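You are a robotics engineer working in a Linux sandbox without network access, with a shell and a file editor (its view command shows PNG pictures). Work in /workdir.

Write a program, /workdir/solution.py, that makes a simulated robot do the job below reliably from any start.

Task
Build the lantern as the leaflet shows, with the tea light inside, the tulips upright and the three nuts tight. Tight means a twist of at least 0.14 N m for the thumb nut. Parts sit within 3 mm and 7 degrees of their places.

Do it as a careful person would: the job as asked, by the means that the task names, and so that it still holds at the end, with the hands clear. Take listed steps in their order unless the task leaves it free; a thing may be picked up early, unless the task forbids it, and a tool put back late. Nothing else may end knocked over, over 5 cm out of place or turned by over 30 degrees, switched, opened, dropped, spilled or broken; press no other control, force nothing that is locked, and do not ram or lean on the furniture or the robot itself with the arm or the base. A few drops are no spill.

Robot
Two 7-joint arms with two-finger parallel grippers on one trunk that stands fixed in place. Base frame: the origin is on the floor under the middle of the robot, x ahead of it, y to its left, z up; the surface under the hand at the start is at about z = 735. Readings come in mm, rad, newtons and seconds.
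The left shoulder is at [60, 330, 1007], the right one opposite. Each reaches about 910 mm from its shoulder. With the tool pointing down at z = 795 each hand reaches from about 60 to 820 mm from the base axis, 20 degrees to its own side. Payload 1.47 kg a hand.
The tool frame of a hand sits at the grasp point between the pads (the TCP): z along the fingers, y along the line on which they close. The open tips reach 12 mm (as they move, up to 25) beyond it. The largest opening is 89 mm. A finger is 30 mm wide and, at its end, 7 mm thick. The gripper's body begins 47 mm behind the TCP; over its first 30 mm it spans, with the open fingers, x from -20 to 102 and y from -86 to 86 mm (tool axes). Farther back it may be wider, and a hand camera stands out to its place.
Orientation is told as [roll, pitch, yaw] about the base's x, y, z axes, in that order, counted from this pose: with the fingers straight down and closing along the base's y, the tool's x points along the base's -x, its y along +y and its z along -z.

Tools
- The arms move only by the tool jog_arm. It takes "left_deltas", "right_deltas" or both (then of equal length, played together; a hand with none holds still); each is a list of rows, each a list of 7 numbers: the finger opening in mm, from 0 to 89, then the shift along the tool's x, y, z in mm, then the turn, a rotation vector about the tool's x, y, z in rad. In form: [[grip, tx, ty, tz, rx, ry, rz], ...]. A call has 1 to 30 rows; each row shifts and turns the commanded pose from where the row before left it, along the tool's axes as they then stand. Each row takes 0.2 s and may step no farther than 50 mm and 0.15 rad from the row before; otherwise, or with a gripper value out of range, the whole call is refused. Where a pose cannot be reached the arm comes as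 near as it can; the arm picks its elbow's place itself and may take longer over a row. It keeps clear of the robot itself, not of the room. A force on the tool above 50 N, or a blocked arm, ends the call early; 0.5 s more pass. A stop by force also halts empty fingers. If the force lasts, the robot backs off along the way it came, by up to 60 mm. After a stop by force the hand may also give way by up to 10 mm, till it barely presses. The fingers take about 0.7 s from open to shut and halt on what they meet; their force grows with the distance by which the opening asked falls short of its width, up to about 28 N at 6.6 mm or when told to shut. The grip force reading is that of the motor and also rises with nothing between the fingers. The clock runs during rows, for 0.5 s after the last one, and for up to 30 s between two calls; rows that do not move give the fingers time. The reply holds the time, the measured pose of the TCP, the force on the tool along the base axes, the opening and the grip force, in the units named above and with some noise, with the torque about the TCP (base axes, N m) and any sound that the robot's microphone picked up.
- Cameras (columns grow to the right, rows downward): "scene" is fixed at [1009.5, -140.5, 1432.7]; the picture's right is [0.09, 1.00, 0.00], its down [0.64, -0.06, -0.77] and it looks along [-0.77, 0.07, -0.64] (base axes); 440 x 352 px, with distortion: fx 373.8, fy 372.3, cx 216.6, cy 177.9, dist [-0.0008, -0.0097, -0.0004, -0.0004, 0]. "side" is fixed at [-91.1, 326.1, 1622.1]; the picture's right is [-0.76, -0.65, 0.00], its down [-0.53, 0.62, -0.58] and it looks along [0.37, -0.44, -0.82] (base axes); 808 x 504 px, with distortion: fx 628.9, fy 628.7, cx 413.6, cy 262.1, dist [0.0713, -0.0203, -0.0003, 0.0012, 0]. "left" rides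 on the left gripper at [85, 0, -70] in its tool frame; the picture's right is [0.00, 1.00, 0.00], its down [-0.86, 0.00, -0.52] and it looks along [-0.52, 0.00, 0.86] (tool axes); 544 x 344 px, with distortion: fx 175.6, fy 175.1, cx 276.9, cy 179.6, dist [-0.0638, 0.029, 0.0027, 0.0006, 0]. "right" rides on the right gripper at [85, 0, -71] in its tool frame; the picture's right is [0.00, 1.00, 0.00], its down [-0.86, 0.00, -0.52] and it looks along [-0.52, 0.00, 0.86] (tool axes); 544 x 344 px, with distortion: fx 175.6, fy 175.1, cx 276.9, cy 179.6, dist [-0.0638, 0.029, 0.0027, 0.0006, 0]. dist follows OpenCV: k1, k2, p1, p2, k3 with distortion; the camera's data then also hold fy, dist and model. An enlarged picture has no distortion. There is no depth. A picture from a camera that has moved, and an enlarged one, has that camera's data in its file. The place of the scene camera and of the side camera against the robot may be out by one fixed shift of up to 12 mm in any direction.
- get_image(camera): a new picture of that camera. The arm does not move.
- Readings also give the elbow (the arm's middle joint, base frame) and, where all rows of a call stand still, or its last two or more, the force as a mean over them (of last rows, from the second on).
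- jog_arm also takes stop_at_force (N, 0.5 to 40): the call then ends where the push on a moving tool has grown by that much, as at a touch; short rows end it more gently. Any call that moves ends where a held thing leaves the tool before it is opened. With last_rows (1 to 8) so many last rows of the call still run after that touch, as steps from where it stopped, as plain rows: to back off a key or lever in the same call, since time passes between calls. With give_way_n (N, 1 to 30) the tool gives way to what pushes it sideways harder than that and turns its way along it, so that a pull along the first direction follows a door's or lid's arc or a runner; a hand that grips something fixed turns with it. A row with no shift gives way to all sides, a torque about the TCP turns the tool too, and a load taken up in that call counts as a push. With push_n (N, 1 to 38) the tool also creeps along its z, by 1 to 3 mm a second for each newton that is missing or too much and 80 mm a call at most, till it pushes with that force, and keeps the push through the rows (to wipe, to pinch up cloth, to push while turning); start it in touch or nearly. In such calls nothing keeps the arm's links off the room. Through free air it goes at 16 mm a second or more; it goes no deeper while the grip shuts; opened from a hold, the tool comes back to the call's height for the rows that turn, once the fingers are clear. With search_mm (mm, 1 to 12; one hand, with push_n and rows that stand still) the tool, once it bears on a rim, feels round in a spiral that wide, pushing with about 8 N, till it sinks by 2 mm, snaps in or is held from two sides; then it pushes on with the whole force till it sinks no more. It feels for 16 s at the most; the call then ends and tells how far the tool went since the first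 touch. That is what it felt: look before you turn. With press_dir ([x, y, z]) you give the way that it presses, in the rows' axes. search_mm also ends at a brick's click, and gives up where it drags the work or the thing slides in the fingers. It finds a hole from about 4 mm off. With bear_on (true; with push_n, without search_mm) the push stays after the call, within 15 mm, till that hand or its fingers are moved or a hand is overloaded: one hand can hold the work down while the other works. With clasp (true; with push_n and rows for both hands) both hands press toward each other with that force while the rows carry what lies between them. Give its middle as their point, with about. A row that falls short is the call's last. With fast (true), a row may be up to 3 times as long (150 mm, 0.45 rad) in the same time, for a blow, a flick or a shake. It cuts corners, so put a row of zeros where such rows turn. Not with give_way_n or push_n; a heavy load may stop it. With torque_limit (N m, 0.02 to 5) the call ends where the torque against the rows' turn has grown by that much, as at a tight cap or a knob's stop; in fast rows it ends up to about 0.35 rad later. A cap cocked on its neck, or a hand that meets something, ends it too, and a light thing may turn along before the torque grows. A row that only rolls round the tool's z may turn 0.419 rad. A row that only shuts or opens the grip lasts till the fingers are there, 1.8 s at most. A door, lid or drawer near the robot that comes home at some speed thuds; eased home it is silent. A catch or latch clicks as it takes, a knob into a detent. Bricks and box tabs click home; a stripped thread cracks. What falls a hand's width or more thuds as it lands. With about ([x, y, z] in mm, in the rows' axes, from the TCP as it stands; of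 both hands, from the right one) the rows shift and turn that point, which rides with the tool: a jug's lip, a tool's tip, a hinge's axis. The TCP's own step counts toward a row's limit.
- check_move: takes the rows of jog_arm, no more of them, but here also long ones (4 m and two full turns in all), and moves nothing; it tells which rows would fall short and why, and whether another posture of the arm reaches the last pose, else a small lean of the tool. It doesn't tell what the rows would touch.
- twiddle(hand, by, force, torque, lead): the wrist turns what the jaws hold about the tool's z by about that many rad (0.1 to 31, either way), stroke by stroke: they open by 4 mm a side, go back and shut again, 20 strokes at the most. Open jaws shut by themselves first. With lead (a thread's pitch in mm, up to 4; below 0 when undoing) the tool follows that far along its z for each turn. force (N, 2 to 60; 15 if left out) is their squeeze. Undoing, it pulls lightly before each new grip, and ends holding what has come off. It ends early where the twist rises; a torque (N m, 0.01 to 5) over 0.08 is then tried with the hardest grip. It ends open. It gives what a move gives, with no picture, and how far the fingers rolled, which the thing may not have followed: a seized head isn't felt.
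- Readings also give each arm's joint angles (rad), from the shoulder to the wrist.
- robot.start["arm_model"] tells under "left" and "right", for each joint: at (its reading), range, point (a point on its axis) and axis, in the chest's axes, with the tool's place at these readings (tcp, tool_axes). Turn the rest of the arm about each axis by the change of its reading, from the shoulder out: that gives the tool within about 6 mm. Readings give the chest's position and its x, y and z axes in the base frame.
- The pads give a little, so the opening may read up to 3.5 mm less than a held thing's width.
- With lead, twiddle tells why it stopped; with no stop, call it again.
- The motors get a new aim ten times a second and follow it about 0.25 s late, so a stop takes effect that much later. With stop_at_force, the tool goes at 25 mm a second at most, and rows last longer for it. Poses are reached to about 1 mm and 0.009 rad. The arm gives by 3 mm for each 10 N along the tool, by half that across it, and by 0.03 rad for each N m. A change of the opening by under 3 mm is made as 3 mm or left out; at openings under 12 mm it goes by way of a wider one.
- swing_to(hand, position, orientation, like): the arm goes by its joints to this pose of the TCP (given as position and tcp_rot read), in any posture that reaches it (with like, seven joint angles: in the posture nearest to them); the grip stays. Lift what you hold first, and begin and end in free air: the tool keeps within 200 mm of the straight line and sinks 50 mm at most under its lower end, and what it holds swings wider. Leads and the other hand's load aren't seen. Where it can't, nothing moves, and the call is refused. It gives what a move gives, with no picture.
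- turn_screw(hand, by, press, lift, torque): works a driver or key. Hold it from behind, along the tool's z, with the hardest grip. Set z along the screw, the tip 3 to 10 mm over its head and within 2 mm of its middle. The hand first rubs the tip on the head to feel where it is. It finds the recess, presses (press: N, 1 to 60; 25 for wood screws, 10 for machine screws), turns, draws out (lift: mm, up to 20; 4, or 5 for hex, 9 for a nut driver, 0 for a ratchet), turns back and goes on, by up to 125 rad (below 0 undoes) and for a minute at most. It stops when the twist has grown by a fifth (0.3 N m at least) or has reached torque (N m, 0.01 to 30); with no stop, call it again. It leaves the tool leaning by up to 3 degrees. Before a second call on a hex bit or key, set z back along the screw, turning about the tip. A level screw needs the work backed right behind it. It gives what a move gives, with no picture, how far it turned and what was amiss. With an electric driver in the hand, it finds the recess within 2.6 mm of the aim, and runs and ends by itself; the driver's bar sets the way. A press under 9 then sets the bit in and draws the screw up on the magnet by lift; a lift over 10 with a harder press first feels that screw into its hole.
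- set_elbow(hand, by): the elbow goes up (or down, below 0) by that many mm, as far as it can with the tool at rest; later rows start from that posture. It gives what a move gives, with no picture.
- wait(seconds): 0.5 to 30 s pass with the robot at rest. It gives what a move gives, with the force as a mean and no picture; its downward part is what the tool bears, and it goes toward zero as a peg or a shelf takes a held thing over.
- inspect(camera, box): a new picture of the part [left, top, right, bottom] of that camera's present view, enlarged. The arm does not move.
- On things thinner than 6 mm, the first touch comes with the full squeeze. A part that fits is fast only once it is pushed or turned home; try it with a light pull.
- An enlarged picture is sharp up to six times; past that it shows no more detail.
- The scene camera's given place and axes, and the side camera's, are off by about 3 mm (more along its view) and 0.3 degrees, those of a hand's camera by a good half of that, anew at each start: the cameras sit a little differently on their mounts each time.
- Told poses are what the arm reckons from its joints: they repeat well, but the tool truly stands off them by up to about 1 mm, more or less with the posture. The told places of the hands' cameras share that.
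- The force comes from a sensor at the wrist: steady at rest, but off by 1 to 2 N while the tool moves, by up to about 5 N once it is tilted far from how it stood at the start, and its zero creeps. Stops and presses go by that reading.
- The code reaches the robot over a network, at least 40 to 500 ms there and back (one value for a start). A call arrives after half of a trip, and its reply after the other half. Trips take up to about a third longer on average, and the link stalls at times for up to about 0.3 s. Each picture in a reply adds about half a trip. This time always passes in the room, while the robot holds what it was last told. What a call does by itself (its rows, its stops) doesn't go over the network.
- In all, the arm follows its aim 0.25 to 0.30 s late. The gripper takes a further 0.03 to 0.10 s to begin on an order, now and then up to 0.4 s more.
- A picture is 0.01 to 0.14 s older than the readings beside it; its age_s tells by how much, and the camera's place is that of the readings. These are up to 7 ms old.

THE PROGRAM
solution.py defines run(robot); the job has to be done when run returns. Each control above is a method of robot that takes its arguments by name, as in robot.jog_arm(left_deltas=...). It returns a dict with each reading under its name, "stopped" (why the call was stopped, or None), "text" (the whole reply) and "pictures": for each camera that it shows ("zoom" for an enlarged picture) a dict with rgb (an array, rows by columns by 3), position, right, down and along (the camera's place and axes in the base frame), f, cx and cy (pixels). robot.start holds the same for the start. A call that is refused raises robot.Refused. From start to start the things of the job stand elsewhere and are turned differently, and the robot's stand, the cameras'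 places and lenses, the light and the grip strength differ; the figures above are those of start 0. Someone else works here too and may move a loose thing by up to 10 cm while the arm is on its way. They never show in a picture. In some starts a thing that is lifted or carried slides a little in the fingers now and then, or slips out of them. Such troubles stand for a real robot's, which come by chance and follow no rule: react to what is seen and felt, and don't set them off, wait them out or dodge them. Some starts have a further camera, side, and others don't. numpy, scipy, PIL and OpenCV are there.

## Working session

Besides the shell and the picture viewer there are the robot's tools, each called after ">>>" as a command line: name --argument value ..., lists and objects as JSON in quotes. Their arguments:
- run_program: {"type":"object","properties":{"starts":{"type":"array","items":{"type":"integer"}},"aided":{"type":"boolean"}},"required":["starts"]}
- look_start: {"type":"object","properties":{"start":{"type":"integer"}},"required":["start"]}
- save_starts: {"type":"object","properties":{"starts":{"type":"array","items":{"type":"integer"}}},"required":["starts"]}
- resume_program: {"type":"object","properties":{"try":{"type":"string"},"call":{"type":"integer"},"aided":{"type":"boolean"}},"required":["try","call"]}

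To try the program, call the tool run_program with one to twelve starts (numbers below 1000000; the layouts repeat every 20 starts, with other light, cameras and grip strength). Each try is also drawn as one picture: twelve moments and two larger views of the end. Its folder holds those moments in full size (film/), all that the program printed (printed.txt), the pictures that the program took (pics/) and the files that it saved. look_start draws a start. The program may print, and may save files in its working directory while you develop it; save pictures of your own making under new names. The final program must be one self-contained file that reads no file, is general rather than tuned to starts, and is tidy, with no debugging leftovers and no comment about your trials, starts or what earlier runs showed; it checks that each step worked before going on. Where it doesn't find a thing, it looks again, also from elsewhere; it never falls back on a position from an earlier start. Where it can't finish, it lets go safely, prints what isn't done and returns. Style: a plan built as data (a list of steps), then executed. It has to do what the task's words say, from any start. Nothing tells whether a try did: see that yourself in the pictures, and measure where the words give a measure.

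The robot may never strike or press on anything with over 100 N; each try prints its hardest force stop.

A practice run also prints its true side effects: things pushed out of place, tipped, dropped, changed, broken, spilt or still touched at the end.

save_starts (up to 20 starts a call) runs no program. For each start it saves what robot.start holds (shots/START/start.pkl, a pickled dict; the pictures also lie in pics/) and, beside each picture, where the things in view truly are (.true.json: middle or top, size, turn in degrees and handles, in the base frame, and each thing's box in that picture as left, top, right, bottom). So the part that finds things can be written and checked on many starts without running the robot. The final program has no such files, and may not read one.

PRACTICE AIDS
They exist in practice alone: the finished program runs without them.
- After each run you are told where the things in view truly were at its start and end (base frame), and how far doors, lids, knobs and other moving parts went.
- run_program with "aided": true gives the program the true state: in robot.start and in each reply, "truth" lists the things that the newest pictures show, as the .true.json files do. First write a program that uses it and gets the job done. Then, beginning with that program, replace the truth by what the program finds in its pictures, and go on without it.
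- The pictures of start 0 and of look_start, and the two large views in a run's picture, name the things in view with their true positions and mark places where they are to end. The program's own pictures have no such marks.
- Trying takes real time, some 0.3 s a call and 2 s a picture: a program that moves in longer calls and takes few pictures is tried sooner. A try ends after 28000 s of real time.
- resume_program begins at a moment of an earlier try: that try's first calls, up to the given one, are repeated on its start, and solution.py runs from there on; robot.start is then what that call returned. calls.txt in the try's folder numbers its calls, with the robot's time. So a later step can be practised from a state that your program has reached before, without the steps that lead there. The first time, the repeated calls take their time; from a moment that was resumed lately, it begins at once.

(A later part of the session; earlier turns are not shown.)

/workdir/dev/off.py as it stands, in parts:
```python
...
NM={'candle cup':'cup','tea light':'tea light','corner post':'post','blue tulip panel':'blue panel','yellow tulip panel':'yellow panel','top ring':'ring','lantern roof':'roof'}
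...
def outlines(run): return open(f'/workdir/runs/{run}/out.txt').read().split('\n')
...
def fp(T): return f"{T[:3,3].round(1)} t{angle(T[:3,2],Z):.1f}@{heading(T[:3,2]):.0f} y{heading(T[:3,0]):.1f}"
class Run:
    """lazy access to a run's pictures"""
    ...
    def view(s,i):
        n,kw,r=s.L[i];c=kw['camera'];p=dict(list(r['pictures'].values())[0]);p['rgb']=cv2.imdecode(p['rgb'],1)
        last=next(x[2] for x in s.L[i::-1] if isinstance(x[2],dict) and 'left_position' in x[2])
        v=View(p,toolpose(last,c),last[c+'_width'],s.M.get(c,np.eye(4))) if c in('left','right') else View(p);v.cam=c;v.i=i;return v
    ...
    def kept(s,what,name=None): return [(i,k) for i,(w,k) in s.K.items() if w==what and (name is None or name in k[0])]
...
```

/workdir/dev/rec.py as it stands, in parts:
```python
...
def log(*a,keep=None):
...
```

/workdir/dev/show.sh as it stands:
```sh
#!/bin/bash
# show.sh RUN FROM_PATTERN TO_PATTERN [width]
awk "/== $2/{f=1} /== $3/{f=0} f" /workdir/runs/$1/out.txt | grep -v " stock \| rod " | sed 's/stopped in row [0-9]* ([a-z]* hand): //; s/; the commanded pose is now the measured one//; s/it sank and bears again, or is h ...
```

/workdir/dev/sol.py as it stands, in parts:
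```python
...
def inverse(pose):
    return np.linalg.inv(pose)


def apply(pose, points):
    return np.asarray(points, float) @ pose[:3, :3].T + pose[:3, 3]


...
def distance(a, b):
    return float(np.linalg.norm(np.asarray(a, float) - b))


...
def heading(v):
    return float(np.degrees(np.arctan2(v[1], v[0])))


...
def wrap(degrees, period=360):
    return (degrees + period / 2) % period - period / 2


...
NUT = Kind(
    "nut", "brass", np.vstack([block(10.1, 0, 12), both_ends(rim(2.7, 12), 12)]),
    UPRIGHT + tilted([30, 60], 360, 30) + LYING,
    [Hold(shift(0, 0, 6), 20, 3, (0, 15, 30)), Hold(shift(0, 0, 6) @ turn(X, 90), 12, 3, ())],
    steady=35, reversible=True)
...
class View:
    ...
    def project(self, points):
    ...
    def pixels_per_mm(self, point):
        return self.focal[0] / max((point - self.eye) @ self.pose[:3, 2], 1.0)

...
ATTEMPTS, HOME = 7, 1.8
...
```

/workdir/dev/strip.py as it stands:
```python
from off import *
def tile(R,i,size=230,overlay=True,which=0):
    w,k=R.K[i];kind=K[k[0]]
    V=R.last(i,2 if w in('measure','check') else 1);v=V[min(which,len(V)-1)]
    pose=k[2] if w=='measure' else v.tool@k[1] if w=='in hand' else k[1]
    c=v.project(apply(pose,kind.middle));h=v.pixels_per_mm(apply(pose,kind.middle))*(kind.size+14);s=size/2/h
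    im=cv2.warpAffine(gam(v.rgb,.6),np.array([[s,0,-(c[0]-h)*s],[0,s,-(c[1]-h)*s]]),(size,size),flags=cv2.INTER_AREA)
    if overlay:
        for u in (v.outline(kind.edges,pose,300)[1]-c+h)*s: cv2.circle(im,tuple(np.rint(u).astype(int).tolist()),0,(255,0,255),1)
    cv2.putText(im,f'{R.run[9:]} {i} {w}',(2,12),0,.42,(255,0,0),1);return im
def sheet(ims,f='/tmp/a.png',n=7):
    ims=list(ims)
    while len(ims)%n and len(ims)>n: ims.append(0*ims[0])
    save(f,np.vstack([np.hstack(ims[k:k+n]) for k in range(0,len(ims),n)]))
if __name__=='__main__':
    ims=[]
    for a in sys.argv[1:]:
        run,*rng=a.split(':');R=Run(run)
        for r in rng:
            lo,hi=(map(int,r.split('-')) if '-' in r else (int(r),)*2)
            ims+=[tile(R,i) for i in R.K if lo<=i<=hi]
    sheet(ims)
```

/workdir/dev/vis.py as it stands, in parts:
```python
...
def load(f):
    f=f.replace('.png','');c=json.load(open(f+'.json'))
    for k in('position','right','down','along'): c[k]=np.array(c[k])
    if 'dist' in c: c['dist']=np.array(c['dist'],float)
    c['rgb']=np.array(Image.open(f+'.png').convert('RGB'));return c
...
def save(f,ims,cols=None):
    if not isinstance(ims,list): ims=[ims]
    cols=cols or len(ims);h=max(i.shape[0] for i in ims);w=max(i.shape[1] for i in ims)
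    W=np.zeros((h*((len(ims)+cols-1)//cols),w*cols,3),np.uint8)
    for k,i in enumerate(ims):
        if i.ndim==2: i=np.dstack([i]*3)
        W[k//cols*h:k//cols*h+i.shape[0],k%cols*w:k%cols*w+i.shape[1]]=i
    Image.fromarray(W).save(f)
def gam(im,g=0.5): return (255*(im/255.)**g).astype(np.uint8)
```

```bash
cd /workdir; for r in runs/016_*; do echo $r; grep " check " $r/out.txt | awk '{$1="";print}' | sed 's/check //' | cut -c1-100 | head -16 | awk '{printf "%s | ", $0} END{print ""}' | sed -E 's/ \(true[^)]*\)//g; s/\[([^]]*)\] \[[^]]*\]/\1/g; s/ panel//g; s/0\.[0-9][0-9] 0\.[0-9][0-9] //g' ; done
```

```text
runs/016_start11
 cup -0.1 0.7 -0.9 |  tea light 0.9 -0.5 0.1 |  post 0.4 0.1 -0.7 |  post 0.2 0.4 -0.5 |  post 0.8 -0.2 -0.4 |  post 0.4 0.3 -0.4 |  post -0.0 0.2 -0.9 |  post 0.5 -0.6 -0.1 |  blue 0.3 0.8 -0.2 |  blue 0.7 -0.3 -0.5 |  blue -0.4 -0.1 0.2 |  yellow -0.2 -0.2 -0.3 |  yellow -0.4 0.1 0.2 |  yellow 0.7 0.1 -0.2 |  ring 0.6 0.9 1.4 |  nut 0.1 0.1 0.6 | 
runs/016_start12
 cup -0.0 -0.1 0.0 |  tea light 0.2 -0.9 1.5 |  post 0.0 -0.3 -0.3 |  post 0.2 -0.3 -0.3 |  post 0.0 0.4 -0.2 |  post 0.1 -0.1 0.1 |  post 0.1 -0.4 -0.2 |  post 0.3 0.3 -0.1 |  blue -0.3 0.0 0.1 |  blue 0.5 -0.2 0.2 |  blue 0.1 -0.5 0.2 |  yellow 0.8 -0.4 0.6 |  yellow -0.3 -0.0 -0.0 |  yellow -0.1 -0.8 0.1 |  ring -0.3 0.2 0.0 |  nut 0.5 0.1 0.7 | 
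runs/016_start13
 cup -0.1 0.7 0.8 |  tea light 0.1 -1.2 0.5 |  post -0.3 -0.1 0.2 |  post 0.1 -0.3 0.1 |  post 0.1 -0.2 0.1 |  post 0.6 -0.4 -0.2 |  post 0.4 0.2 0.8 |  post -0.3 0.2 -1.5 |  post -0.3 -0.1 -0.9 |  post 0.2 -0.5 -0.0 |  blue 0.4 0.0 -0.0 |  blue -0.1 0.7 0.1 |  blue -1.2 0.2 -0.2 |  yellow -0.2 0.8 -0.3 |  yellow 0.4 -0.6 0.1 |  yellow 0.7 0.2 -0.1 | 
runs/016_start14
 cup 0.1 0.2 -0.0 |  tea light 0.6 -0.9 1.0 |  post 0.2 0.3 -0.5 |  post 0.2 -0.0 -0.3 |  post 0.2 -0.3 -0.2 |  post -0.3 0.0 -1.9 |  post -0.1 0.1 -0.1 |  post 0.0 -0.4 -0.2 |  post 0.1 -0.3 0.1 |  post 0.4 0.2 -0.1 |  blue 0.8 -0.0 0.3 |  blue 1.2 0.2 0.2 |  blue -0.4 0.8 0.1 |  yellow 0.3 0.1 0.8 |  yellow 0.4 0.6 0.2 |  yellow -0.2 1.1 0.3 | 
runs/016_start15
 cup 0.7 0.3 0.7 |  tea light 0.0 1.1 2.2 |  post 0.1 -0.2 0.2 |  post 0.2 -0.4 0.0 |  post -0.3 -0.2 -0.2 |  post 0.4 -0.4 0.0 |  post 0.3 0.2 1.0 |  post 0.3 -0.3 -0.0 |  blue 0.4 -0.0 0.1 |  blue 1.7 0.1 -0.1 |  blue -0.4 -0.1 0.3 |  yellow 0.6 0.1 -2.1 |  yellow 0.5 0.3 -0.4 |  yellow 0.6 0.3 -0.1 |  ring 0.7 -0.4 1.0 |  nut 0.3 0.4 0.1 | 
runs/016_start16
 cup 0.6 0.4 0.6 |  tea light 0.5 1.3 2.1 |  post 0.1 0.1 -0.7 |  post -0.1 -0.1 0.3 |  post 0.4 0.4 -0.6 |  post 0.2 -0.3 -0.3 |  post -0.0 0.3 -0.5 |  post 0.2 -0.3 -0.7 |  blue 0.7 0.1 -0.2 |  blue -0.3 0.7 -0.3 |  blue -0.1 0.4 0.0 |  yellow 0.4 0.5 0.1 |  yellow 0.5 -0.3 0.2 |  yellow 0.1 -0.1 -0.9 |  yellow 0.5 -0.3 0.6 |  yellow 0.3 0.7 -0.3 | 
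runs/016_start18
 cup 0.3 -0.5 1.4 |  tea light 0.2 -1.0 1.1 |  post 1.2 -0.1 -0.3 |  post 0.2 -0.4 -0.1 |  post 0.4 -0.2 -0.2 |  post 0.4 -0.3 -0.4 |  post 0.5 -1.2 1.2 |  post 0.0 -0.4 1.6 |  blue -0.2 -0.0 -0.0 |  blue 0.2 0.0 -2.3 |  blue -0.3 0.3 0.1 |  yellow 0.4 0.8 0.4 |  yellow -0.8 -0.3 0.1 |  yellow 0.2 -0.5 0.0 |  ring -0.1 -0.6 0.8 |  nut -0.5 -0.9 0.9 | 
runs/016_start19
 cup -0.0 0.3 1.0 |  cup 0.4 -0.1 -0.5 |  cup -0.2 -0.2 -1.3 |  cup 0.3 -0.3 -0.9 |  cup -0.2 -0.0 0.2 |  cup -0.2 -0.1 -0.2 |  cup -0.0 0.0 -0.2 |  tea light 1.3 0.5 2.7 |  post 1.0 0.5 -0.2 |  post 0.4 0.2 -0.1 |  post 0.5 1.4 -0.3 |  post 0.1 0.1 -0.1 |  post 0.4 0.1 1.5 |  post 0.6 0.0 -0.2 |  blue 0.7 -0.0 0.2 |  blue 0.1 -0.2 0.7 | 
runs/016_start28
 cup 0.3 -0.1 0.2 |  tea light 0.1 -0.9 1.3 |  post -0.3 0.3 -0.2 |  post 0.1 0.3 0.8 |  post 0.3 -0.1 -0.2 |  post 0.3 -0.2 0.3 |  post 0.1 -0.1 0.1 |  post 0.0 -0.1 -0.2 |  blue -0.0 0.3 -2.2 |  blue 0.1 -0.3 0.6 |  blue 0.7 -0.1 0.3 |  yellow 0.3 0.1 0.5 |  yellow 0.8 0.4 0.4 |  yellow -0.1 0.2 3.0 |  yellow -0.0 -0.2 3.3 |  yellow 0.3 -1.3 -1.6 | 
runs/016_start3
 cup -0.1 -0.6 0.0 |  tea light 0.0 -0.8 1.0 |  post 0.4 -0.3 -0.0 |  post 0.1 -0.3 -0.3 |  post 0.5 0.2 -0.7 |  post 0.3 -0.5 -0.3 |  post 0.1 -0.1 1.0 |  post 0.2 -0.1 1.0 |  blue 0.2 0.1 0.3 |  blue 0.8 0.1 -0.3 |  blue -0.7 0.7 0.1 |  yellow 0.1 -0.8 -0.2 |  yellow -0.4 -0.2 0.3 |  yellow -0.4 0.2 0.2 |  ring 0.2 -0.2 -1.1 |  ring 0.3 -0.3 0.8 | 
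runs/016_start6
 cup -0.6 -0.4 -0.6 |  tea light -0.3 -1.2 0.8 |  post -0.3 -0.3 -0.3 |  post 0.1 -0.2 -0.2 |  post 0.3 0.7 -0.5 |  post -0.6 -0.1 -0.5 |  post -0.0 0.5 -0.2 |  post 0.3 0.4 -0.4 |  blue 0.1 1.1 -0.7 |  blue -0.7 -0.2 0.1 |  blue -0.3 0.6 0.1 |  yellow -0.2 0.9 0.1 |  yellow 0.4 -0.1 0.1 |  yellow 0.2 0.3 0.1 |  ring -0.1 0.4 0.7 |  nut 0.3 0.1 0.3 | 
runs/016_start9
 cup 0.5 -0.3 -0.5 |  tea light 0.1 -1.0 1.1 |  post -0.1 0.2 0.1 |  post 0.4 0.4 -0.8 |  post 0.1 0.1 0.0 |  post -0.0 0.1 -0.4 |  post 0.4 -0.0 0.6 |  post 0.3 -0.2 -0.4 |  blue 0.9 -0.1 0.1 |  blue -0.4 -0.1 -0.2 |  blue -0.1 0.0 2.6 |  yellow 0.2 0.0 2.5 |  yellow -0.2 0.2 0.0 |  yellow 0.2 -0.2 -0.0 |  ring 0.8 0.3 0.3 |  nut 0.0 0.2 0.1 | 
```

```bash
cd /workdir; cat > /tmp/a.py <<'E'
import pickle,glob,numpy as np,sys
np.set_printoptions(suppress=True,precision=1)
for run in sorted(glob.glob('runs/016_*')):
    L=pickle.load(open(run+'/log.pkl','rb'));out=open(run+'/out.txt').read().split('\n')
    heads=[(int(l.split()[0]),' '.join(l.split()[2:-1])) for l in out if ' == ' in l]
    if run.endswith('11'): print([t for t in L[5][2].get('truth',L[0][2]['truth']) if 'base' in t['name'] or 'jig' in t['name'] or 'board' in t['name']], set(t['name'] for t in L[0][2]['truth']))
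    last=None;print(run)
    for i,(n,kw,r) in enumerate(L):
        if not isinstance(r,dict): continue
        t=[t for t in r.get('truth',[]) if 'lantern base' in t['name']]
        if not t: continue
        p=np.r_[t[0]['centre'],t[0].get('yaw',0)]
        if last is None: first=last=p
        if abs(p-last).max()>=1.0:
            print('  ',i,[h for c,h in heads if c<=i][-1],n,{k:v for k,v in kw.items() if 'deltas' not in k and k not in('press_dir','position','orientation','like','box')},p-first);last=p
E
timeout 500 python3 /tmp/a.py | cut -c1-400 | head -120
```

```text
[] {'top ring', 'yellow tulip panel', 'candle cup', 'corner post', 'tea light', 'lantern roof', 'blue tulip panel'}
runs/016_start11
runs/016_start12
runs/016_start13
runs/016_start14
runs/016_start15
runs/016_start16
runs/016_start18
runs/016_start19
runs/016_start28
runs/016_start3
runs/016_start6
runs/016_start9
```

```bash
cd /workdir; cat > dev/shifts.py <<'E'
import pickle,glob,numpy as np,sys
np.set_printoptions(suppress=True,precision=1)
for run in sorted(glob.glob(f'runs/{sys.argv[1]}_*')):
    L=pickle.load(open(run+'/log.pkl','rb'));out=open(run+'/out.txt').read().split('\n')
    heads=[(int(l.split()[0]),' '.join(l.split()[2:-1])) for l in out if ' == ' in l]
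    st=pickle.load(open(run+'/states.pkl','rb'));c0=list(st.values())[0]['bench']['lantern'][:2,3]
    last=None;print(run)
    t0=[c for c,h in heads if h=='post 1'][0]
    for i,(n,kw,r) in enumerate(L):
        if not isinstance(r,dict) or i<t0: continue
        t=[t for t in r.get('truth',[]) if 'candle cup' in t['name']]
        if not t: continue
        p=np.r_[t[0]['centre']]
        if last is None: first=last=p;print('   cup at',p[:2]-c0)
        if abs(p-last).max()>=1.0:
            j=max(k for k in range(i+1) if L[k][0] in('jog_arm','twiddle'))
            print('  ',i,[h for c,h in heads if c<=i][-1],n,p-first);last=p
E
timeout 500 python3 dev/shifts.py 016 | cut -c1-200 | head -150
```

```text
runs/016_start11
   cup at [1.3 0.3]
   747 nut 1 tight twiddle [-1.  1.  0.]
   766 nut 2 tight twiddle [-1.  0.  0.]
   785 nut 3 tight twiddle [-1.  1.  0.]
runs/016_start12
   cup at [2.  0.8]
   721 nut 1 tight twiddle [ 0. -1.  0.]
   723 nut 1 tight twiddle [-1. -1.  0.]
   740 nut 2 tight twiddle [-1.  0.  0.]
   759 nut 3 tight twiddle [-1. -1.  0.]
runs/016_start13
   cup at [-0.4 -0.7]
   776 nut 2 on its rod jog_arm [-1. -1.  0.]
   824 nut 1 tight twiddle [ 0. -1.  0.]
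   828 nut 1 tight twiddle [0. 0. 0.]
runs/016_start14
   cup at [ 0.2 -0.1]
   639 top ring jog_arm [-1.  0.  0.]
   770 nut 3 on its rod jog_arm [-1. -1.  0.]
   786 nut 1 tight twiddle [-1.  0.  0.]
   828 nut 3 tight twiddle [-1. -1.  0.]
   843 nut 1 still tight twiddle [-1.  0.  0.]
runs/016_start15
   cup at [0.7 0.3]
runs/016_start16
   cup at [1.  0.1]
runs/016_start18
   cup at [0.6 0.3]
runs/016_start19
   cup at [0.5 0.5]
   1111 top ring jog_arm [ 0. -1.  0.]
   1120 top ring jog_arm [-1. -2.  0.]
   1727 nut 1 on its rod jog_arm [-1. -1.  0.]
runs/016_start28
   cup at [-0.2 -0.3]
   366 post 6 jog_arm [1. 0. 0.]
   603 yellow panel 3 jog_arm [ 1. -3.  0.]
   809 nut 1 on its rod jog_arm [ 0. -2.  0.]
runs/016_start3
   cup at [ 0.4 -0.4]
   436 blue panel 2 jog_arm [-2. -1.  0.]
   671 top ring jog_arm [-2. -2.  0.]
   791 nut 1 on its rod jog_arm [-3. -2.  0.]
   800 nut 1 on its rod jog_arm [-2. -2.  0.]
   870 nut 1 on its rod jog_arm [-3. -2.  0.]
   871 nut 1 on its rod jog_arm [-3. -1.  0.]
   1297 nut 3 on its rod jog_arm [-2.  0.  0.]
   1383 nut 3 on its rod jog_arm [-2. -1.  0.]
   1509 nut 3 on its rod jog_arm [-3. -1.  0.]
runs/016_start6
   cup at [-0.  -0.6]
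   735 nut 3 on its rod jog_arm [-1.  0.  0.]
runs/016_start9
   cup at [ 1.1 -0.9]
   749 nut 2 tight twiddle [-1.  0.  0.]
```

```bash
cd /workdir; cat > dev/ends.py <<'E'
from off import *
for run in sorted(glob.glob(f'/workdir/runs/{sys.argv[1]}*')):
    L=pickle.load(open(run+'/log.pkl','rb'))
    st=pickle.load(open(run+'/states.pkl','rb'));T=list(st.values())[0]['bench']['lantern']
    i=st[sys.argv[2]]['call'] if len(sys.argv)>2 and sys.argv[2] in st else len(L)-1
    tr=max((r['truth'] for n,k,r in L[max(0,i-12):i+1] if isinstance(r,dict) and 'truth' in r),key=lambda t:sum(distance(x['centre'][:2],T[:2,3])<80 for x in t))
    print(run[-8:],'top',round(T[2,3],1),' '.join(f"{NM[t['name']][:4]}{t['centre'][2]:.0f}/{t.get('tilt',0)}" +(f"/{wrap(t['yaw']-heading(T[:3,0])-30,60):.0f}" if 'post' in t['name'] else '') for t in tr if distance(t['centre'][:2],T[:2,3])<80))
E
timeout 500 dev/py dev/ends.py 016 "nut 1 on its rod"; dev/show.sh 016_start19 "post 1" "top ring" 150 | grep -v "last look\| grip \| measure\| pick " | head -70
```

```text
_start11 top 746.0 cup805/0 tea 811/0 post805/0/29 post805/0/-30 post805/0/-30 post805/0/-30 post805/0/29 post805/0/-30 blue806/0 yell806/0 blue806/0 yell806/0 blue806/0 yell806/0 ring900/0
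_start12 top 746.4 cup805/0 tea 811/0 post805/0/-30 post805/0/-27 post805/0/29 post805/0/-30 post805/0/-30 post805/0/-30 blue806/0 yell806/0 blue806/0 yell806/0 blue806/0 yell806/0 ring901/0
_start13 top 746.8 cup805/0 tea 811/0 post805/0/27 post805/0/-30 post805/0/-29 post805/0/-29 post805/0/29 post805/0/-29 blue806/0 yell806/0 blue806/0 yell806/0 blue806/0 yell806/0 ring900/0
_start14 top 746.7 cup805/0 tea 811/0 post805/0/-28 post805/0/-30 post805/0/-29 post805/0/-30 post805/0/-30 post805/0/29 blue806/0 yell806/0 blue806/0 yell806/0 blue806/0 yell806/0 ring856/0
_start15 top 746.2 cup805/0 tea 811/0 post805/0/-30 post805/0/-30 post805/0/29 post805/0/-29 post805/0/-30 post805/0/-30 blue806/0 yell806/0 blue806/0 yell806/0 blue806/0 yell806/0 ring898/0
_start16 top 746.3 cup805/0 tea 811/0 post805/0/29 post805/0/29 post805/0/-29 post805/0/-30 post805/0/-30 post805/0/-30 blue806/0 yell806/0 blue806/0 yell806/0 blue806/0 yell806/0 ring901/0
_start18 top 745.4 cup805/0 tea 811/0 post805/0/-28 post805/0/-30 post805/0/29 post805/0/29 post805/0/-28 post805/0/-29 blue806/0 yell806/0 blue806/0 yell806/0 blue806/0 yell806/0 ring851/0
_start19 top 746.9 cup805/0 tea 811/0 post805/0/-28 post805/0/-29 post805/0/-29 post805/0/-28 post805/0/-27 post805/0/-27 blue806/0 yell806/0 blue806/0 yell806/0 blue806/0 yell806/0 ring853/2
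_start28 top 746.0 cup805/0 tea 811/0 post805/0/29 post805/0/28 post805/0/-29 post805/0/-29 post805/0/-26 post805/0/28 blue806/0 yell806/0 blue806/0 yell806/0 blue806/0 yell806/0 ring870/0
6_start3 top 746.7 cup805/0 tea 811/0 post805/0/29 post805/0/29 post805/0/-30 post805/0/28 post805/0/27 post805/0/-30 blue806/0 yell806/0 blue806/0 yell806/0 blue806/0 yell806/0 ring902/0
6_start6 top 746.5 cup805/0 tea 811/0 post805/0/30 post805/0/29 post805/0/-29 post805/0/30 post805/0/28 post805/0/30 blue806/0 yell806/0 blue806/0 yell806/0 blue806/0 yell806/0 ring900/0
6_start9 top 746.8 cup805/0 tea 811/0 post805/0/29 post805/0/27 post805/0/-29 post805/0/-30 post805/0/29 post805/0/-29 blue806/0 yell806/0 blue806/0 yell806/0 blue806/0 yell806/0 ring903/0
700 == post 1 1644
719 in hand 0.75 [0.8 -0.5 -0.1] [-0.3 -0 0.9] 18.70 (true [0 -1.2 -0.3] 0)
722 lower True [0.7 -0.5 90.2] [0.1 0.5 0.4]
724 in hand 0.74 [0.1 -0.1 0.3] [-0 0.1 -0.1] 18.70 (true [-0.2 -0.1 -0.1] 0)
725 search None [0.8 1.3 9.7] [-0.3 0.4 -0.7]
726 lower True [1.3 0.8 -0.2] [-0.2 0.8 0.7]
736 check post 0.80 0.72 [1 0.5 -0.2] [-0.1 0.2 0.4] (true [0.5 0.5 0.1] 0)
736 == post 2 1701
754 in hand 0.75 [-0.1 -0.5 -0.3] [-0 0 -0] 18.70 (true [0.8 -0.3 0.4] 0)
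758 lower True [0.5 -0.3 0.3] [0 0.6 0.5]
768 check post 0.94 0.86 [0.4 0.2 -0.1] [-0 0.1 -0.1] (true [0.2 -0.5 0.1] 0)
768 == post 3 1748
786 in hand 0.65 [2 -0.2 -1.3] [-0.3 0.2 -0.2] 18.70 (true [0.9 1.7 0.5] 0)
790 lower True [0.7 -0.6 1.1] [-0.4 -0.4 1.2]
800 check post 0.87 0.79 [0.5 1.4 -0.3] [-0.1 0.1 -0.5] (true [0.2 1.5 0.1] 0)
800 == post 4 1796
818 in hand 0.80 [-0.2 -0.6 0.1] [-0.2 -0 0] 18.70 (true [1.1 0.4 -1.1] 0)
822 lower True [0.6 0.1 0.2] [-0.3 0.7 0.7]
832 check post 0.98 0.90 [0.1 0.1 -0.1] [0.1 0.1 0] (true [-0.5 -0.5 0.1] 0)
832 == post 5 1849
851 in hand 0.79 [1.5 1.4 -0.4] [-0.2 -0 -0.2] 18.70 (true [-1.2 0.3 0.3] 0)
854 lower True [0.5 -0 91.4] [-0.5 0.7 -1.2]
856 in hand 0.81 [-0.9 -0.2 0.1] [0 -0 0] 18.70 (true [-2.3 -0.9 0.5] 0)
857 search None [0.2 -0.8 11.9] [-0.4 0.7 -1]
858 lower True [0.3 -0.7 2.1] [-0.2 0.8 -0.4]
860 in hand 0.69 [0 0 0.3] [0.1 -0.1 -0.4] 18.70 (true [-2.1 -0.3 -0.2] 0)
861 search sank [0.5 -0.1 1.4] [0.7 1.4 0]
871 check post 0.76 0.68 [0.4 0.1 1.5] [-0 0 -0] (true [-1.9 -0.9 1.9] 0)
871 == post 6 1919
890 in hand 0.77 [-0.7 -0.5 0.3] [-0.3 -0.1 0.4] 18.70 (true [-0.5 -0.1 0.2] 1)
894 lower True [0.9 0.2 -0.6] [-0.1 1.4 0.7]
904 check post 0.66 0.58 [0.6 0 -0.2] [0 0.1 0.1] (true [0.8 -0.5 0.1] 0)
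904 == blue panel 1 1972
920 in hand 0.80 [0.1 -0.8 -1.6] [-0.3 -0.1 0.8] 2.00 (true [-0 0.3 0.6] 0)
924 lower True [0.7 -0.2 1.8] [-0.3 0.9 1]
926 in hand 0.64 [-1 -0.4 1.6] [0.1 -0 0.5] 2.00 (true [-0.5 -0.3 -1.7] 0)
936 check blue panel 0.85 0.77 [0.7 -0 0.2] [0.1 0.1 -0.3] (true [0.2 -0.5 0.1] 0)
936 == blue panel 2 2019
952 in hand 0.86 [-0.3 0.3 0.1] [-0.2 0.1 -0] 2.00 (true [-0.5 -0.3 0.2] 0)
956 lower True [0.5 -0.2 0.6] [-0.2 0.9 1]
966 check blue panel 0.76 0.68 [0.1 -0.2 0.7] [0.1 0 0] (true [-0.4 -1 0.1] 0)
966 == blue panel 3 2066
982 in hand 0.82 [1.5 -0.7 -0.9] [-0.4 0.1 0.9] 2.00 (true [0.3 0.3 0.1] 0)
986 lower True [0.6 -0.1 1] [-0.2 1.2 0.6]
996 check blue panel 0.86 0.78 [0.4 0.4 0.4] [-0 0.2 -0.4] (true [0.6 -0 0.1] 0)
996 == yellow panel 1 2116
1012 in hand 0.86 [-0.9 -0.3 -0.7] [-0.2 -0.2 0.8] 2.00 (true [0.1 -0 1.4] 0)
1016 lower True [0.6 -0.4 -0] [-0.2 1.1 0.9]
1026 check yellow panel 0.65 0.57 [0.2 -0.3 0.1] [0 0 0] (true [0.3 -1 0.1] 0)
1026 == yellow panel 2 2161
1042 in hand 0.82 [0.8 -1 -0.1] [-0.1 0.1 0.2] 2.00 (true [0.4 0.3 -0.3] 0)
1046 lower True [0.6 -0.3 1] [0 1.1 1.1]
1056 check yellow panel 0.72 0.64 [0.2 0.6 0.3] [-0 0.2 -0.4] (true [1.3 -0 0.1] 0)
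1056 == yellow panel 3 2207
1072 in hand 0.81 [-0.4 -0.9 -0.4] [0.1 -0.2 -0] 2.00 (true [-0.1 -0.3 0.9] 0)
1076 lower True [0.2 -0.1 0.2] [0 1 1.1]
1086 check yellow panel 0.67 0.59 [0.4 0.5 0.1] [0.1 0.1 -0.2] (true [-0.2 -0.5 0.1] 0)
```

```bash
cd /workdir; cat > /tmp/a.py <<'E'
from off import *
R=Run('016_start19');L=R.L
st=pickle.load(open('/workdir/runs/016_start19/states.pkl','rb'));T=list(st.values())[0]['bench']['lantern'];print(fp(T))
for i in (858,861,871,904,1086,1108,1111,1119,1120,1130,1186,1200,1218,1243,1260):
    tr=L[i][2]['truth']
    print(i,' '.join(f"{NM[t['name']][:2]}{apply(inverse(T),t['centre']).round().astype(int).tolist()}/{t.get('tilt',0)}/{wrap(t['yaw']-heading(T[:3,0]),60):.0f}".replace(' ','') for t in tr if distance(t['centre'][:2],T[:2,3])<80 and NM[t['name']] in('post','ring')))
ims=[gam(R.view(i).rgb,.6) for i in R.ids if 865<i<=871 or 1122<i<=1130 or 1212<i<=1218]
save('/tmp/a.png',np.vstack([np.hstack(ims[k:k+2]) for k in (0,2,4)]))
E
timeout 500 dev/py /tmp/a.py
```

```text
[520.5 -51.5 746.9] t0.0@-52 y90.0
858 po[-32,-53,58]/0/0 po[31,54,58]/0/0 po[-31,54,58]/0/0 po[62,0,58]/0/0 po[-63,1,58]/0/0
861 po[-32,-53,58]/0/0 po[30,54,58]/0/0 po[-31,54,58]/0/0 po[62,0,58]/0/1 po[-63,0,58]/0/0
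871 po[-32,-53,58]/0/0 po[30,54,58]/0/0 po[-31,54,58]/0/0 po[62,0,58]/0/1 po[-63,0,58]/0/0
904 po[-32,-53,58]/0/0 po[30,-54,58]/0/0 po[30,54,58]/0/0 po[-31,54,58]/0/0 po[62,0,58]/0/1 po[-63,0,58]/0/0
1086 po[-32,-53,58]/0/0 po[30,-54,58]/0/-1 po[30,54,58]/0/0 po[-31,54,58]/0/0 po[62,0,58]/0/0 po[-63,0,58]/0/0
1108 po[-32,-53,58]/0/0 po[30,-54,58]/0/-1 po[30,54,58]/0/0 po[-31,54,58]/0/0 po[62,0,58]/0/0 po[-63,0,58]/0/0 ri[0,0,104]/0/0
1111 po[-33,-53,58]/0/-1 po[29,-54,58]/0/-2 po[30,54,58]/0/0 po[-32,54,58]/0/-1 po[61,0,58]/0/0 po[-64,1,58]/0/0 ri[-1,1,104]/0/0
1119 po[-30,-54,58]/0/2 po[32,-52,58]/0/1 po[28,56,58]/0/2 po[-34,53,58]/0/2 po[61,2,58]/0/2 po[-63,-2,58]/0/2 ri[-1,1,104]/0/3
1120 po[-31,-53,58]/0/2 po[30,-51,58]/0/1 po[27,56,58]/0/2 po[-35,54,58]/0/2 po[60,3,58]/0/2 po[-64,-1,58]/0/3 ri[-2,2,104]/0/2
1130 po[-31,-53,58]/0/2 po[30,-51,58]/0/1 po[27,56,58]/0/2 po[-35,54,58]/0/2 po[60,3,58]/0/2 po[-64,-1,58]/0/3 ri[-2,2,104]/0/2
1186 po[-31,-53,58]/0/2 po[30,-51,58]/0/1 po[27,56,58]/0/2 po[-35,54,58]/0/2 po[60,3,58]/0/3 po[-64,-1,58]/0/3 ri[0,0,154]/0/0
1200 po[-31,-53,58]/0/2 po[30,-51,58]/0/1 po[27,56,58]/0/2 po[-35,54,58]/0/2 po[60,3,58]/0/2 po[-64,-1,58]/0/2 ri[-2,1,108]/4/2
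1218 po[-31,-53,58]/0/2 po[30,-51,58]/0/1 po[27,56,58]/0/1 po[-35,54,58]/0/2 po[60,3,58]/0/3 po[-64,-1,58]/0/3 ri[-2,1,104]/0/2
1243 po[-31,-53,58]/0/2 po[31,-51,58]/0/1 po[28,56,58]/0/1 po[-35,54,58]/0/2 po[60,3,58]/0/3 po[-64,-1,58]/0/3 ri[-2,1,104]/0/2
1260 po[-31,-53,58]/0/2 po[31,-51,58]/0/1 po[28,56,58]/0/1 po[-35,54,58]/0/2 po[60,3,58]/0/3 po[-64,-1,58]/0/3 ri[-2,1,104]/0/2
```

View /tmp/a.png

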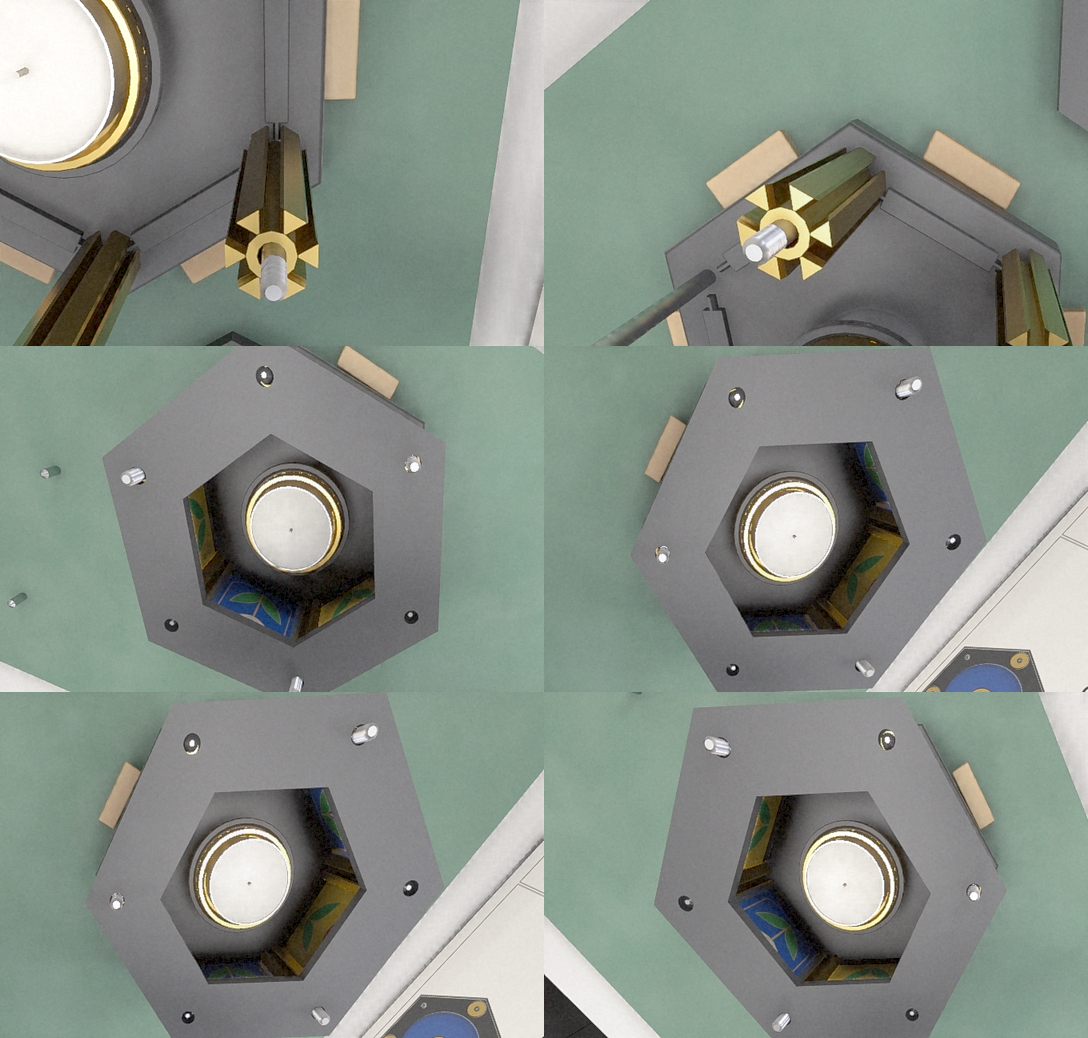

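```bash
cd /workdir
cat > /tmp/a.py <<'E'
from off import *
import re
for run in sorted(glob.glob('/workdir/runs/016_*')):
    st=list(pickle.load(open(run+'/states.pkl','rb')).values())[0]
    out=open(run+'/out.txt').read().split('\n');hand=None;D={'left':[],'right':[]};step=None;last=None
    for l in out:
        w=l.split()
        if len(w)<3: continue
        if w[1]=='==': step=w[2]
        if w[1]=='pick': hand=w[2]
        if w[1] in('lower','search'): last=float(re.findall(r'\[(.*?)\]',l)[0].split()[2])
        if w[1]=='check' and last is not None: D[hand].append(f'{step[:2]}{last:.1f}');last=None
    for n,(m,l) in zip(D,st['hands']): print(run[-7:],n[0],'mount',m[:3,3].round(1),'z',round(l[2,3]-747,1),' '.join(D[n][:14]))
E
timeout 300 dev/py /tmp/a.py
```

```text
start11 l mount [-0.4 -0.9 -1.3] z -0.6 te-0.6 po-0.9 po-0.7 po-0.1 po-0.3 po-0.3 po-0.7 bl1.9 bl-0.7 bl-0.5 ye-0.0 ye-0.0 ye-0.5
start11 r mount [ 0.2 -0.4 -1.7] z -1.0 cu1.3 to1.1 nu1.3 nu1.3 nu1.5 ro0.7
start12 l mount [ 0.   0.4 -0.3] z -0.5 cu0.3 te0.1 po-0.1 po0.7 po-0.2 po0.0 po0.6 po-0.0 bl0.5 bl0.5 bl3.6 ye0.5 ye0.7 ye-0.1
start12 r mount [-2.   1.6  0.3] z -0.6 nu-0.4 nu0.5 nu0.6 ro0.3
start13 l mount [-0.5 -1.1 -2.4] z -0.2 te-0.2 po-0.3 po-0.3 po-0.6 po-0.6 po-0.8 bl-0.5 bl-1.3 bl0.3 ye-0.9 ye-0.2 ye-0.7 nu-4.2
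start13 r mount [ 1.9  0.7 -2.3] z -0.5 po1.5 to1.7 nu0.7 nu2.2
start14 l mount [ 0.2 -1.2  3.2] z 0.7 cu-0.1 te0.5 po0.5 po-0.1 po0.4 po0.1 po-0.0 po-0.1 bl1.0 bl0.9 bl0.2 ye0.9 ye1.1 ye1.1
start14 r mount [ 1.   1.2 -0.1] z -0.3 to1.7 nu1.0 nu1.4 nu0.7 ro0.0
start15 l mount [0.2 0.  0.9] z -0.8 po-0.0 po-0.4 po-0.0 po-0.5 po-0.4 bl0.3 bl-0.1 bl-0.2 ye0.2 ye0.4 ye-0.2
start15 r mount [-1.3  0.5  1.4] z 0.9 cu1.4 te2.0 po1.3 to1.7 nu1.4 nu2.1 nu1.2 ro1.0
start16 l mount [-0.7 -2.2 -0.7] z -0.7 po-0.4 po-0.7 po1.6 po-0.4 po-0.5 po-1.1 bl-0.1 bl-0.7 bl1.2 ye0.1 ye0.3
start16 r mount [-1.1  0.4 -2.1] z -0.9 cu2.0 te1.1 to1.3 nu1.3 nu1.1 nu-4.3
start18 l mount [ 0.8 -2.1  0.6] z -1.6 te-0.5 po-0.4 po-0.4 po-0.7 po1.1 bl-0.3 bl0.1 bl-0.3 ye-0.2 ye0.9 ye0.3
start18 r mount [-0.9  0.7  3. ] z -1.1 cu5.9 po1.5 po1.2 to2.5 nu0.9 nu1.3 nu1.4 ro0.7
start19 l mount [2.2 0.4 1. ] z -0.1 cu0.9 po-0.2 po0.3 po1.1 po0.2 po-0.6 bl1.8 bl0.6 bl1.0 ye-0.0 ye1.0 ye0.2 nu-0.4
start19 r mount [-0.5 -2.2  2.7] z -1.9 cu5.4 cu5.8 cu4.6 te1.6 po1.4 to1.8 to9.5 nu2.1 nu14.1 nu14.1 nu15.4 nu0.1
start28 l mount [ 0.8 -0.7  1.1] z -0.4 cu0.8 te0.4 po1.0 po0.1 po0.0 po0.3 po0.1 po0.2 bl0.1 bl0.2 bl1.1 ye0.3 ye0.2 ye-0.6
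start28 r mount [-0.8  0.4 -0.7] z -1.0 ye6.0 to1.0 nu0.7
_start3 l mount [-0.7 -1.9  3.1] z -0.3 cu-0.3 te1.4 po-0.5 po-0.4 po-0.3 po-0.4 bl0.2 bl28.0 bl0.5 ye-0.3 ye0.3 ye2.6 nu-0.1 nu-0.7
_start3 r mount [0.3 1.2 1.7] z -2.7 po1.9 po1.4 to2.2 nu1.9 nu1.0 nu1.8 nu0.9 nu1.1
_start6 l mount [ 0.3 -0.6  4.5] z -0.4 cu-0.4 te0.0 po-0.7 po-0.6 po0.3 po-0.6 po0.0 po-0.4 bl0.3 bl-0.2 bl-0.8 ye-0.4 ye-0.3 ye-0.0
_start6 r mount [-0.1  1.1 -0.9] z -0.5 to1.1 nu0.6 nu1.3 nu0.8 ro0.3
_start9 l mount [0.5 1.2 1.2] z -0.2 cu-0.3 te0.1 po0.1 po0.2 po-0.1 po-0.6 po-0.4 bl-0.2 bl0.4 bl-0.5 ye-0.0 ye2.7 ye-0.0
_start9 r mount [-0.9  0.7 -1.4] z -1.9 po0.9 to0.5 nu0.4 nu0.2 nu0.4 ro0.7
```

```bash
cd /workdir; for s in 19 18 16 13; do echo "--- $s"; dev/show.sh 016_start$s "cup on" "tea light" 170 | grep -v "last look\| grip " | head -$([ $s = 19 ] && echo 34 || echo 14); done
```

```text
--- 19
116 == cup on the pedestal 126
122 measure cup 0.45 0.90 <[366.2 -203.8 745.8] tilt0.4@-53 yaw0> moved [3.2 1.1 0.2] (true [-3.3 -0.2 1.2] 0)
125 pick right <[366.3 -203.8 772.9] yaw240 lean0/0> hold 0 65.80 cost 2.53 to <[522.1 -51.2 824.2] yaw270 lean0/-0>
134 in hand 0.64 [-0.4 1.3 -1] [-0 -0.1 0] 45.60 (true [-0.5 -2.4 1.6] 0)
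137 lower True [0.8 -0.1 3.1] [-0.1 -0.2 0.9]
139 in hand 0.58 [-0.7 -0 0.3] [-0 -0 -0] 45.60 (true [-2.9 -0.8 -0.2] 0)
140 search sank [-0 -1.5 2.9] [-0.5 -0.3 1.4]
141 lower True [-0 -1.6 2.9] [-0.3 -0.3 1.1]
143 in hand 0.43 [-0.5 0.1 0.9] [0 0.3 0] 45.60 (true [-2.1 -0.2 0] 3)
144 search None [-1.1 2 2.4] [0.5 -0.8 5.9]
145 lower True [-1.2 1.9 2.5] [1.5 -0.7 0.6]
147 in hand 0.23 [-1.6 2 4] [-0.3 -0.1 0.1] 44.90 (true [-4.9 2.4 2.4] 5)
148 search None [-0.7 1.7 2.5] [-0.5 1.2 5]
151 in hand 0.51 [1.4 -0.4 -1.3] [0.2 -0 0] 45.20 (true [-2.7 2 2.1] 1)
154 lower True [0.8 0.2 3.2] [0 -0.1 0.4]
156 in hand 0.53 [1.6 0.3 -0.8] [0.1 -0.1 0] 45.20 (true [-2 1 0.7] 1)
157 search None [-0.5 -9.2 4.8] [1.6 0.5 5.8]
158 lower True [-1.5 -10 5] [0.4 0.1 1]
160 in hand 0.51 [0.2 0.1 -0.2] [-0.3 -0.1 -0.1] 44.90 (true [-3.6 -0.8 -0.1] 1)
161 search None [4.4 -17.5 5.2] [-0.1 -1.5 5.9]
162 lower True [3.7 -17.8 5.4] [-0.4 -0.3 0.6]
164 in hand 0.28 [-1.7 1 1.9] [-0 0 0] 44.90 (true [-3.8 -0 -0.5] 1)
165 search None [9.9 -10.8 5.3] [-1.7 1.1 5.7]
168 in hand 0.61 [-0.1 -0.5 0.1] [0.1 -0.2 0] 44.90 (true [-2.3 -1.2 -0.3] 1)
171 lower True [0.3 0.5 4.1] [0.1 0 0.5]
173 in hand 0.54 [-0.5 0.5 0.2] [0.2 -0 -0] 44.90 (true [-1.4 -1.3 -0.2] 1)
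174 search None [-4.3 7.4 4.7] [-2.2 -1 7.2]
175 lower True [-3.9 7.5 4.8] [-0.3 -0.4 1.1]
177 in hand 0.53 [0.1 -0 -0.2] [0.1 0 0] 44.90 (true [-2.2 -2.3 0.1] 1)
178 search None [-5.1 6.4 4.6] [0.2 0.7 4.5]
179 lower True [-6.2 5.3 4.7] [-0.2 0 0.6]
181 in hand 0.58 [0.2 -0.2 -0.3] [-0.2 0.4 -0.3] 44.90 (true [-3 -0 0.2] 1)
182 search None [-7 5.8 4.9] [1.2 -0.8 4.4]
185 in hand 0.62 [0.1 0.3 0.5] [0.1 -0 -0] 44.90 (true [-1.5 -0.3 -0.5] 1)
--- 18
116 == cup on the pedestal 161
122 measure cup 0.61 0.99 <[221.5 -17.2 746.1] tilt28.7@-180 yaw-89.9> moved [0.4 -0 1.7] (true [0.3 0.2 -0.4] 29)
126 pick left <[213.2 -17.2 771.7] yaw0 lean-14/-0> hold 0 65.80 cost 1.18 to <[269.4 9.9 771.8] yaw90 lean15/-0>
135 rest <[269.4 4.9 745.4] tilt0@90 yaw90> tool <[269.4 10.1 774.5] yaw90 lean15/-0> 2.25
145 measure cup 0.53 0.89 <[268.7 3.5 744.8] tilt0.7@-82 yaw0> moved [-0.7 -1.5 -0.6] (true [0.2 1.5 2.2] 0)
149 pick right <[268.8 3.5 771.9] yaw285 lean-0/0> hold 0 65.80 cost 1.47 to <[419 -2.2 825] yaw270 lean0/0>
158 in hand 0.65 [0.7 -0.7 -2.3] [-0 0.1 0] 44.80 (true [0.3 0.9 1.9] 0)
161 lower True [0.7 0.4 2.6] [-1.1 0 1.3]
163 in hand 0.57 [-0.9 0.1 0.7] [0 -0 -0] 44.80 (true [0.3 -0.1 -0.6] 0)
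164 search None [0.9 2.1 2] [-2.5 -0.9 5.9]
165 lower True [0.8 1.9 2] [-0.4 -0.2 0.6]
167 in hand 0.33 [2.2 -0 -1.2] [0 0.1 0] 44.80 (true [1.2 0.3 1.1] 4)
168 search sank [-0.3 4.8 3.4] [-0.4 0.1 -0.2]
169 lower True [-0.2 4.7 3.4] [-0.7 -0.2 0.1]
--- 16
116 == cup on the pedestal 138
122 measure cup 0.59 0.87 <[381.1 -150.7 746.8] tilt0.7@101 yaw0> moved [1.3 0.9 -0.4] (true [-1.1 -1.4 0.2] 0)
125 pick right <[381.1 -150.6 773.8] yaw240 lean0/0> hold 0 65.80 cost 2.13 to <[520.9 -0.5 825.2] yaw270 lean-0/-0>
134 in hand 0.64 [-0.2 0.3 -0.5] [0.1 -0 -0.3] 46.10 (true [-0.3 -3.4 0.2] 0)
139 lower True [0.2 0.4 2] [-0.4 -0.1 0.2]
141 in hand 0.56 [-0.3 0.3 1] [-0 0.1 0] 46.10 (true [-0.1 -1 -1.1] 1)
151 check cup 0.76 0.68 [0.6 0.4 0.6] [0.1 -0.1 -0] (true [0.1 -0.5 0.9] 0)
--- 13
116 == cup on the pedestal 162
122 measure cup 0.50 0.89 <[367.3 -143.8 747.6] tilt0.5@-13 yaw-0> moved [1.1 -0.6 -0.9] (true [-0.4 0.8 -0.6] 0)
125 pick right <[367.4 -143.8 774.7] yaw240 lean0/-0> hold 0 65.80 cost 1.93 to <[469.9 -2 825.5] yaw270 lean-0/-0>
134 in hand 0.48 [-0.3 0.7 3.3] [0 -0.3 -0] 44.50 (true [0.9 -0.7 -5.2] 2)
135 TROUBLE it slipped out of the fingers the held thing left the tool <[468.8 -2.8 845.9] yaw270 lean0/0>
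146 check cup 0.54 0.46 [-0.1 0.7 0.8] [-0 -0.4 -0] (true [0.1 -0 0.5] 0)
```

```bash
cd /workdir; cat > /tmp/a.py <<'E'
from off import *
from strip import sheet
D=[];ims=[]
for run in sorted(glob.glob('/workdir/runs/01[456]_*')):
    run=run.split('/')[-1]
    try: R=Run(run)
    except Exception as e: print(run,e);continue
    out=outlines(run)
    for i,k in R.kept('measure','nut'):
        l=[l for l in out if l.startswith(f'{i} measure')][0].split()
        if len(k)<3 or float(l[3])<0.28: continue
        D.append((run,i,k[2],R.last(i,2)))
pickle.dump([(a,b,c,[(v.rgb.astype(np.uint8),v.focal,v.middle,v.pose,v.tool,v.opening) for v in V]) for a,b,c,V in D],open('/tmp/nuts.pkl','wb'))
print(len(D))
for n,(run,i,pose,V) in enumerate(D):
    v=V[0];size=110;m=apply(pose,NUT.middle);c=v.project(m);h=v.pixels_per_mm(m)*14;s=size/2/h
    im=cv2.warpAffine(gam(v.rgb,.7),np.array([[s,0,-(c[0]-h)*s],[0,s,-(c[1]-h)*s]]),(size,size),flags=cv2.INTER_AREA)
    cv2.putText(im,f'{n}',(2,12),0,.42,(255,0,0),1);ims.append(im)
sheet(ims,n=12)
E
timeout 500 dev/py /tmp/a.py
```

```text
87
```

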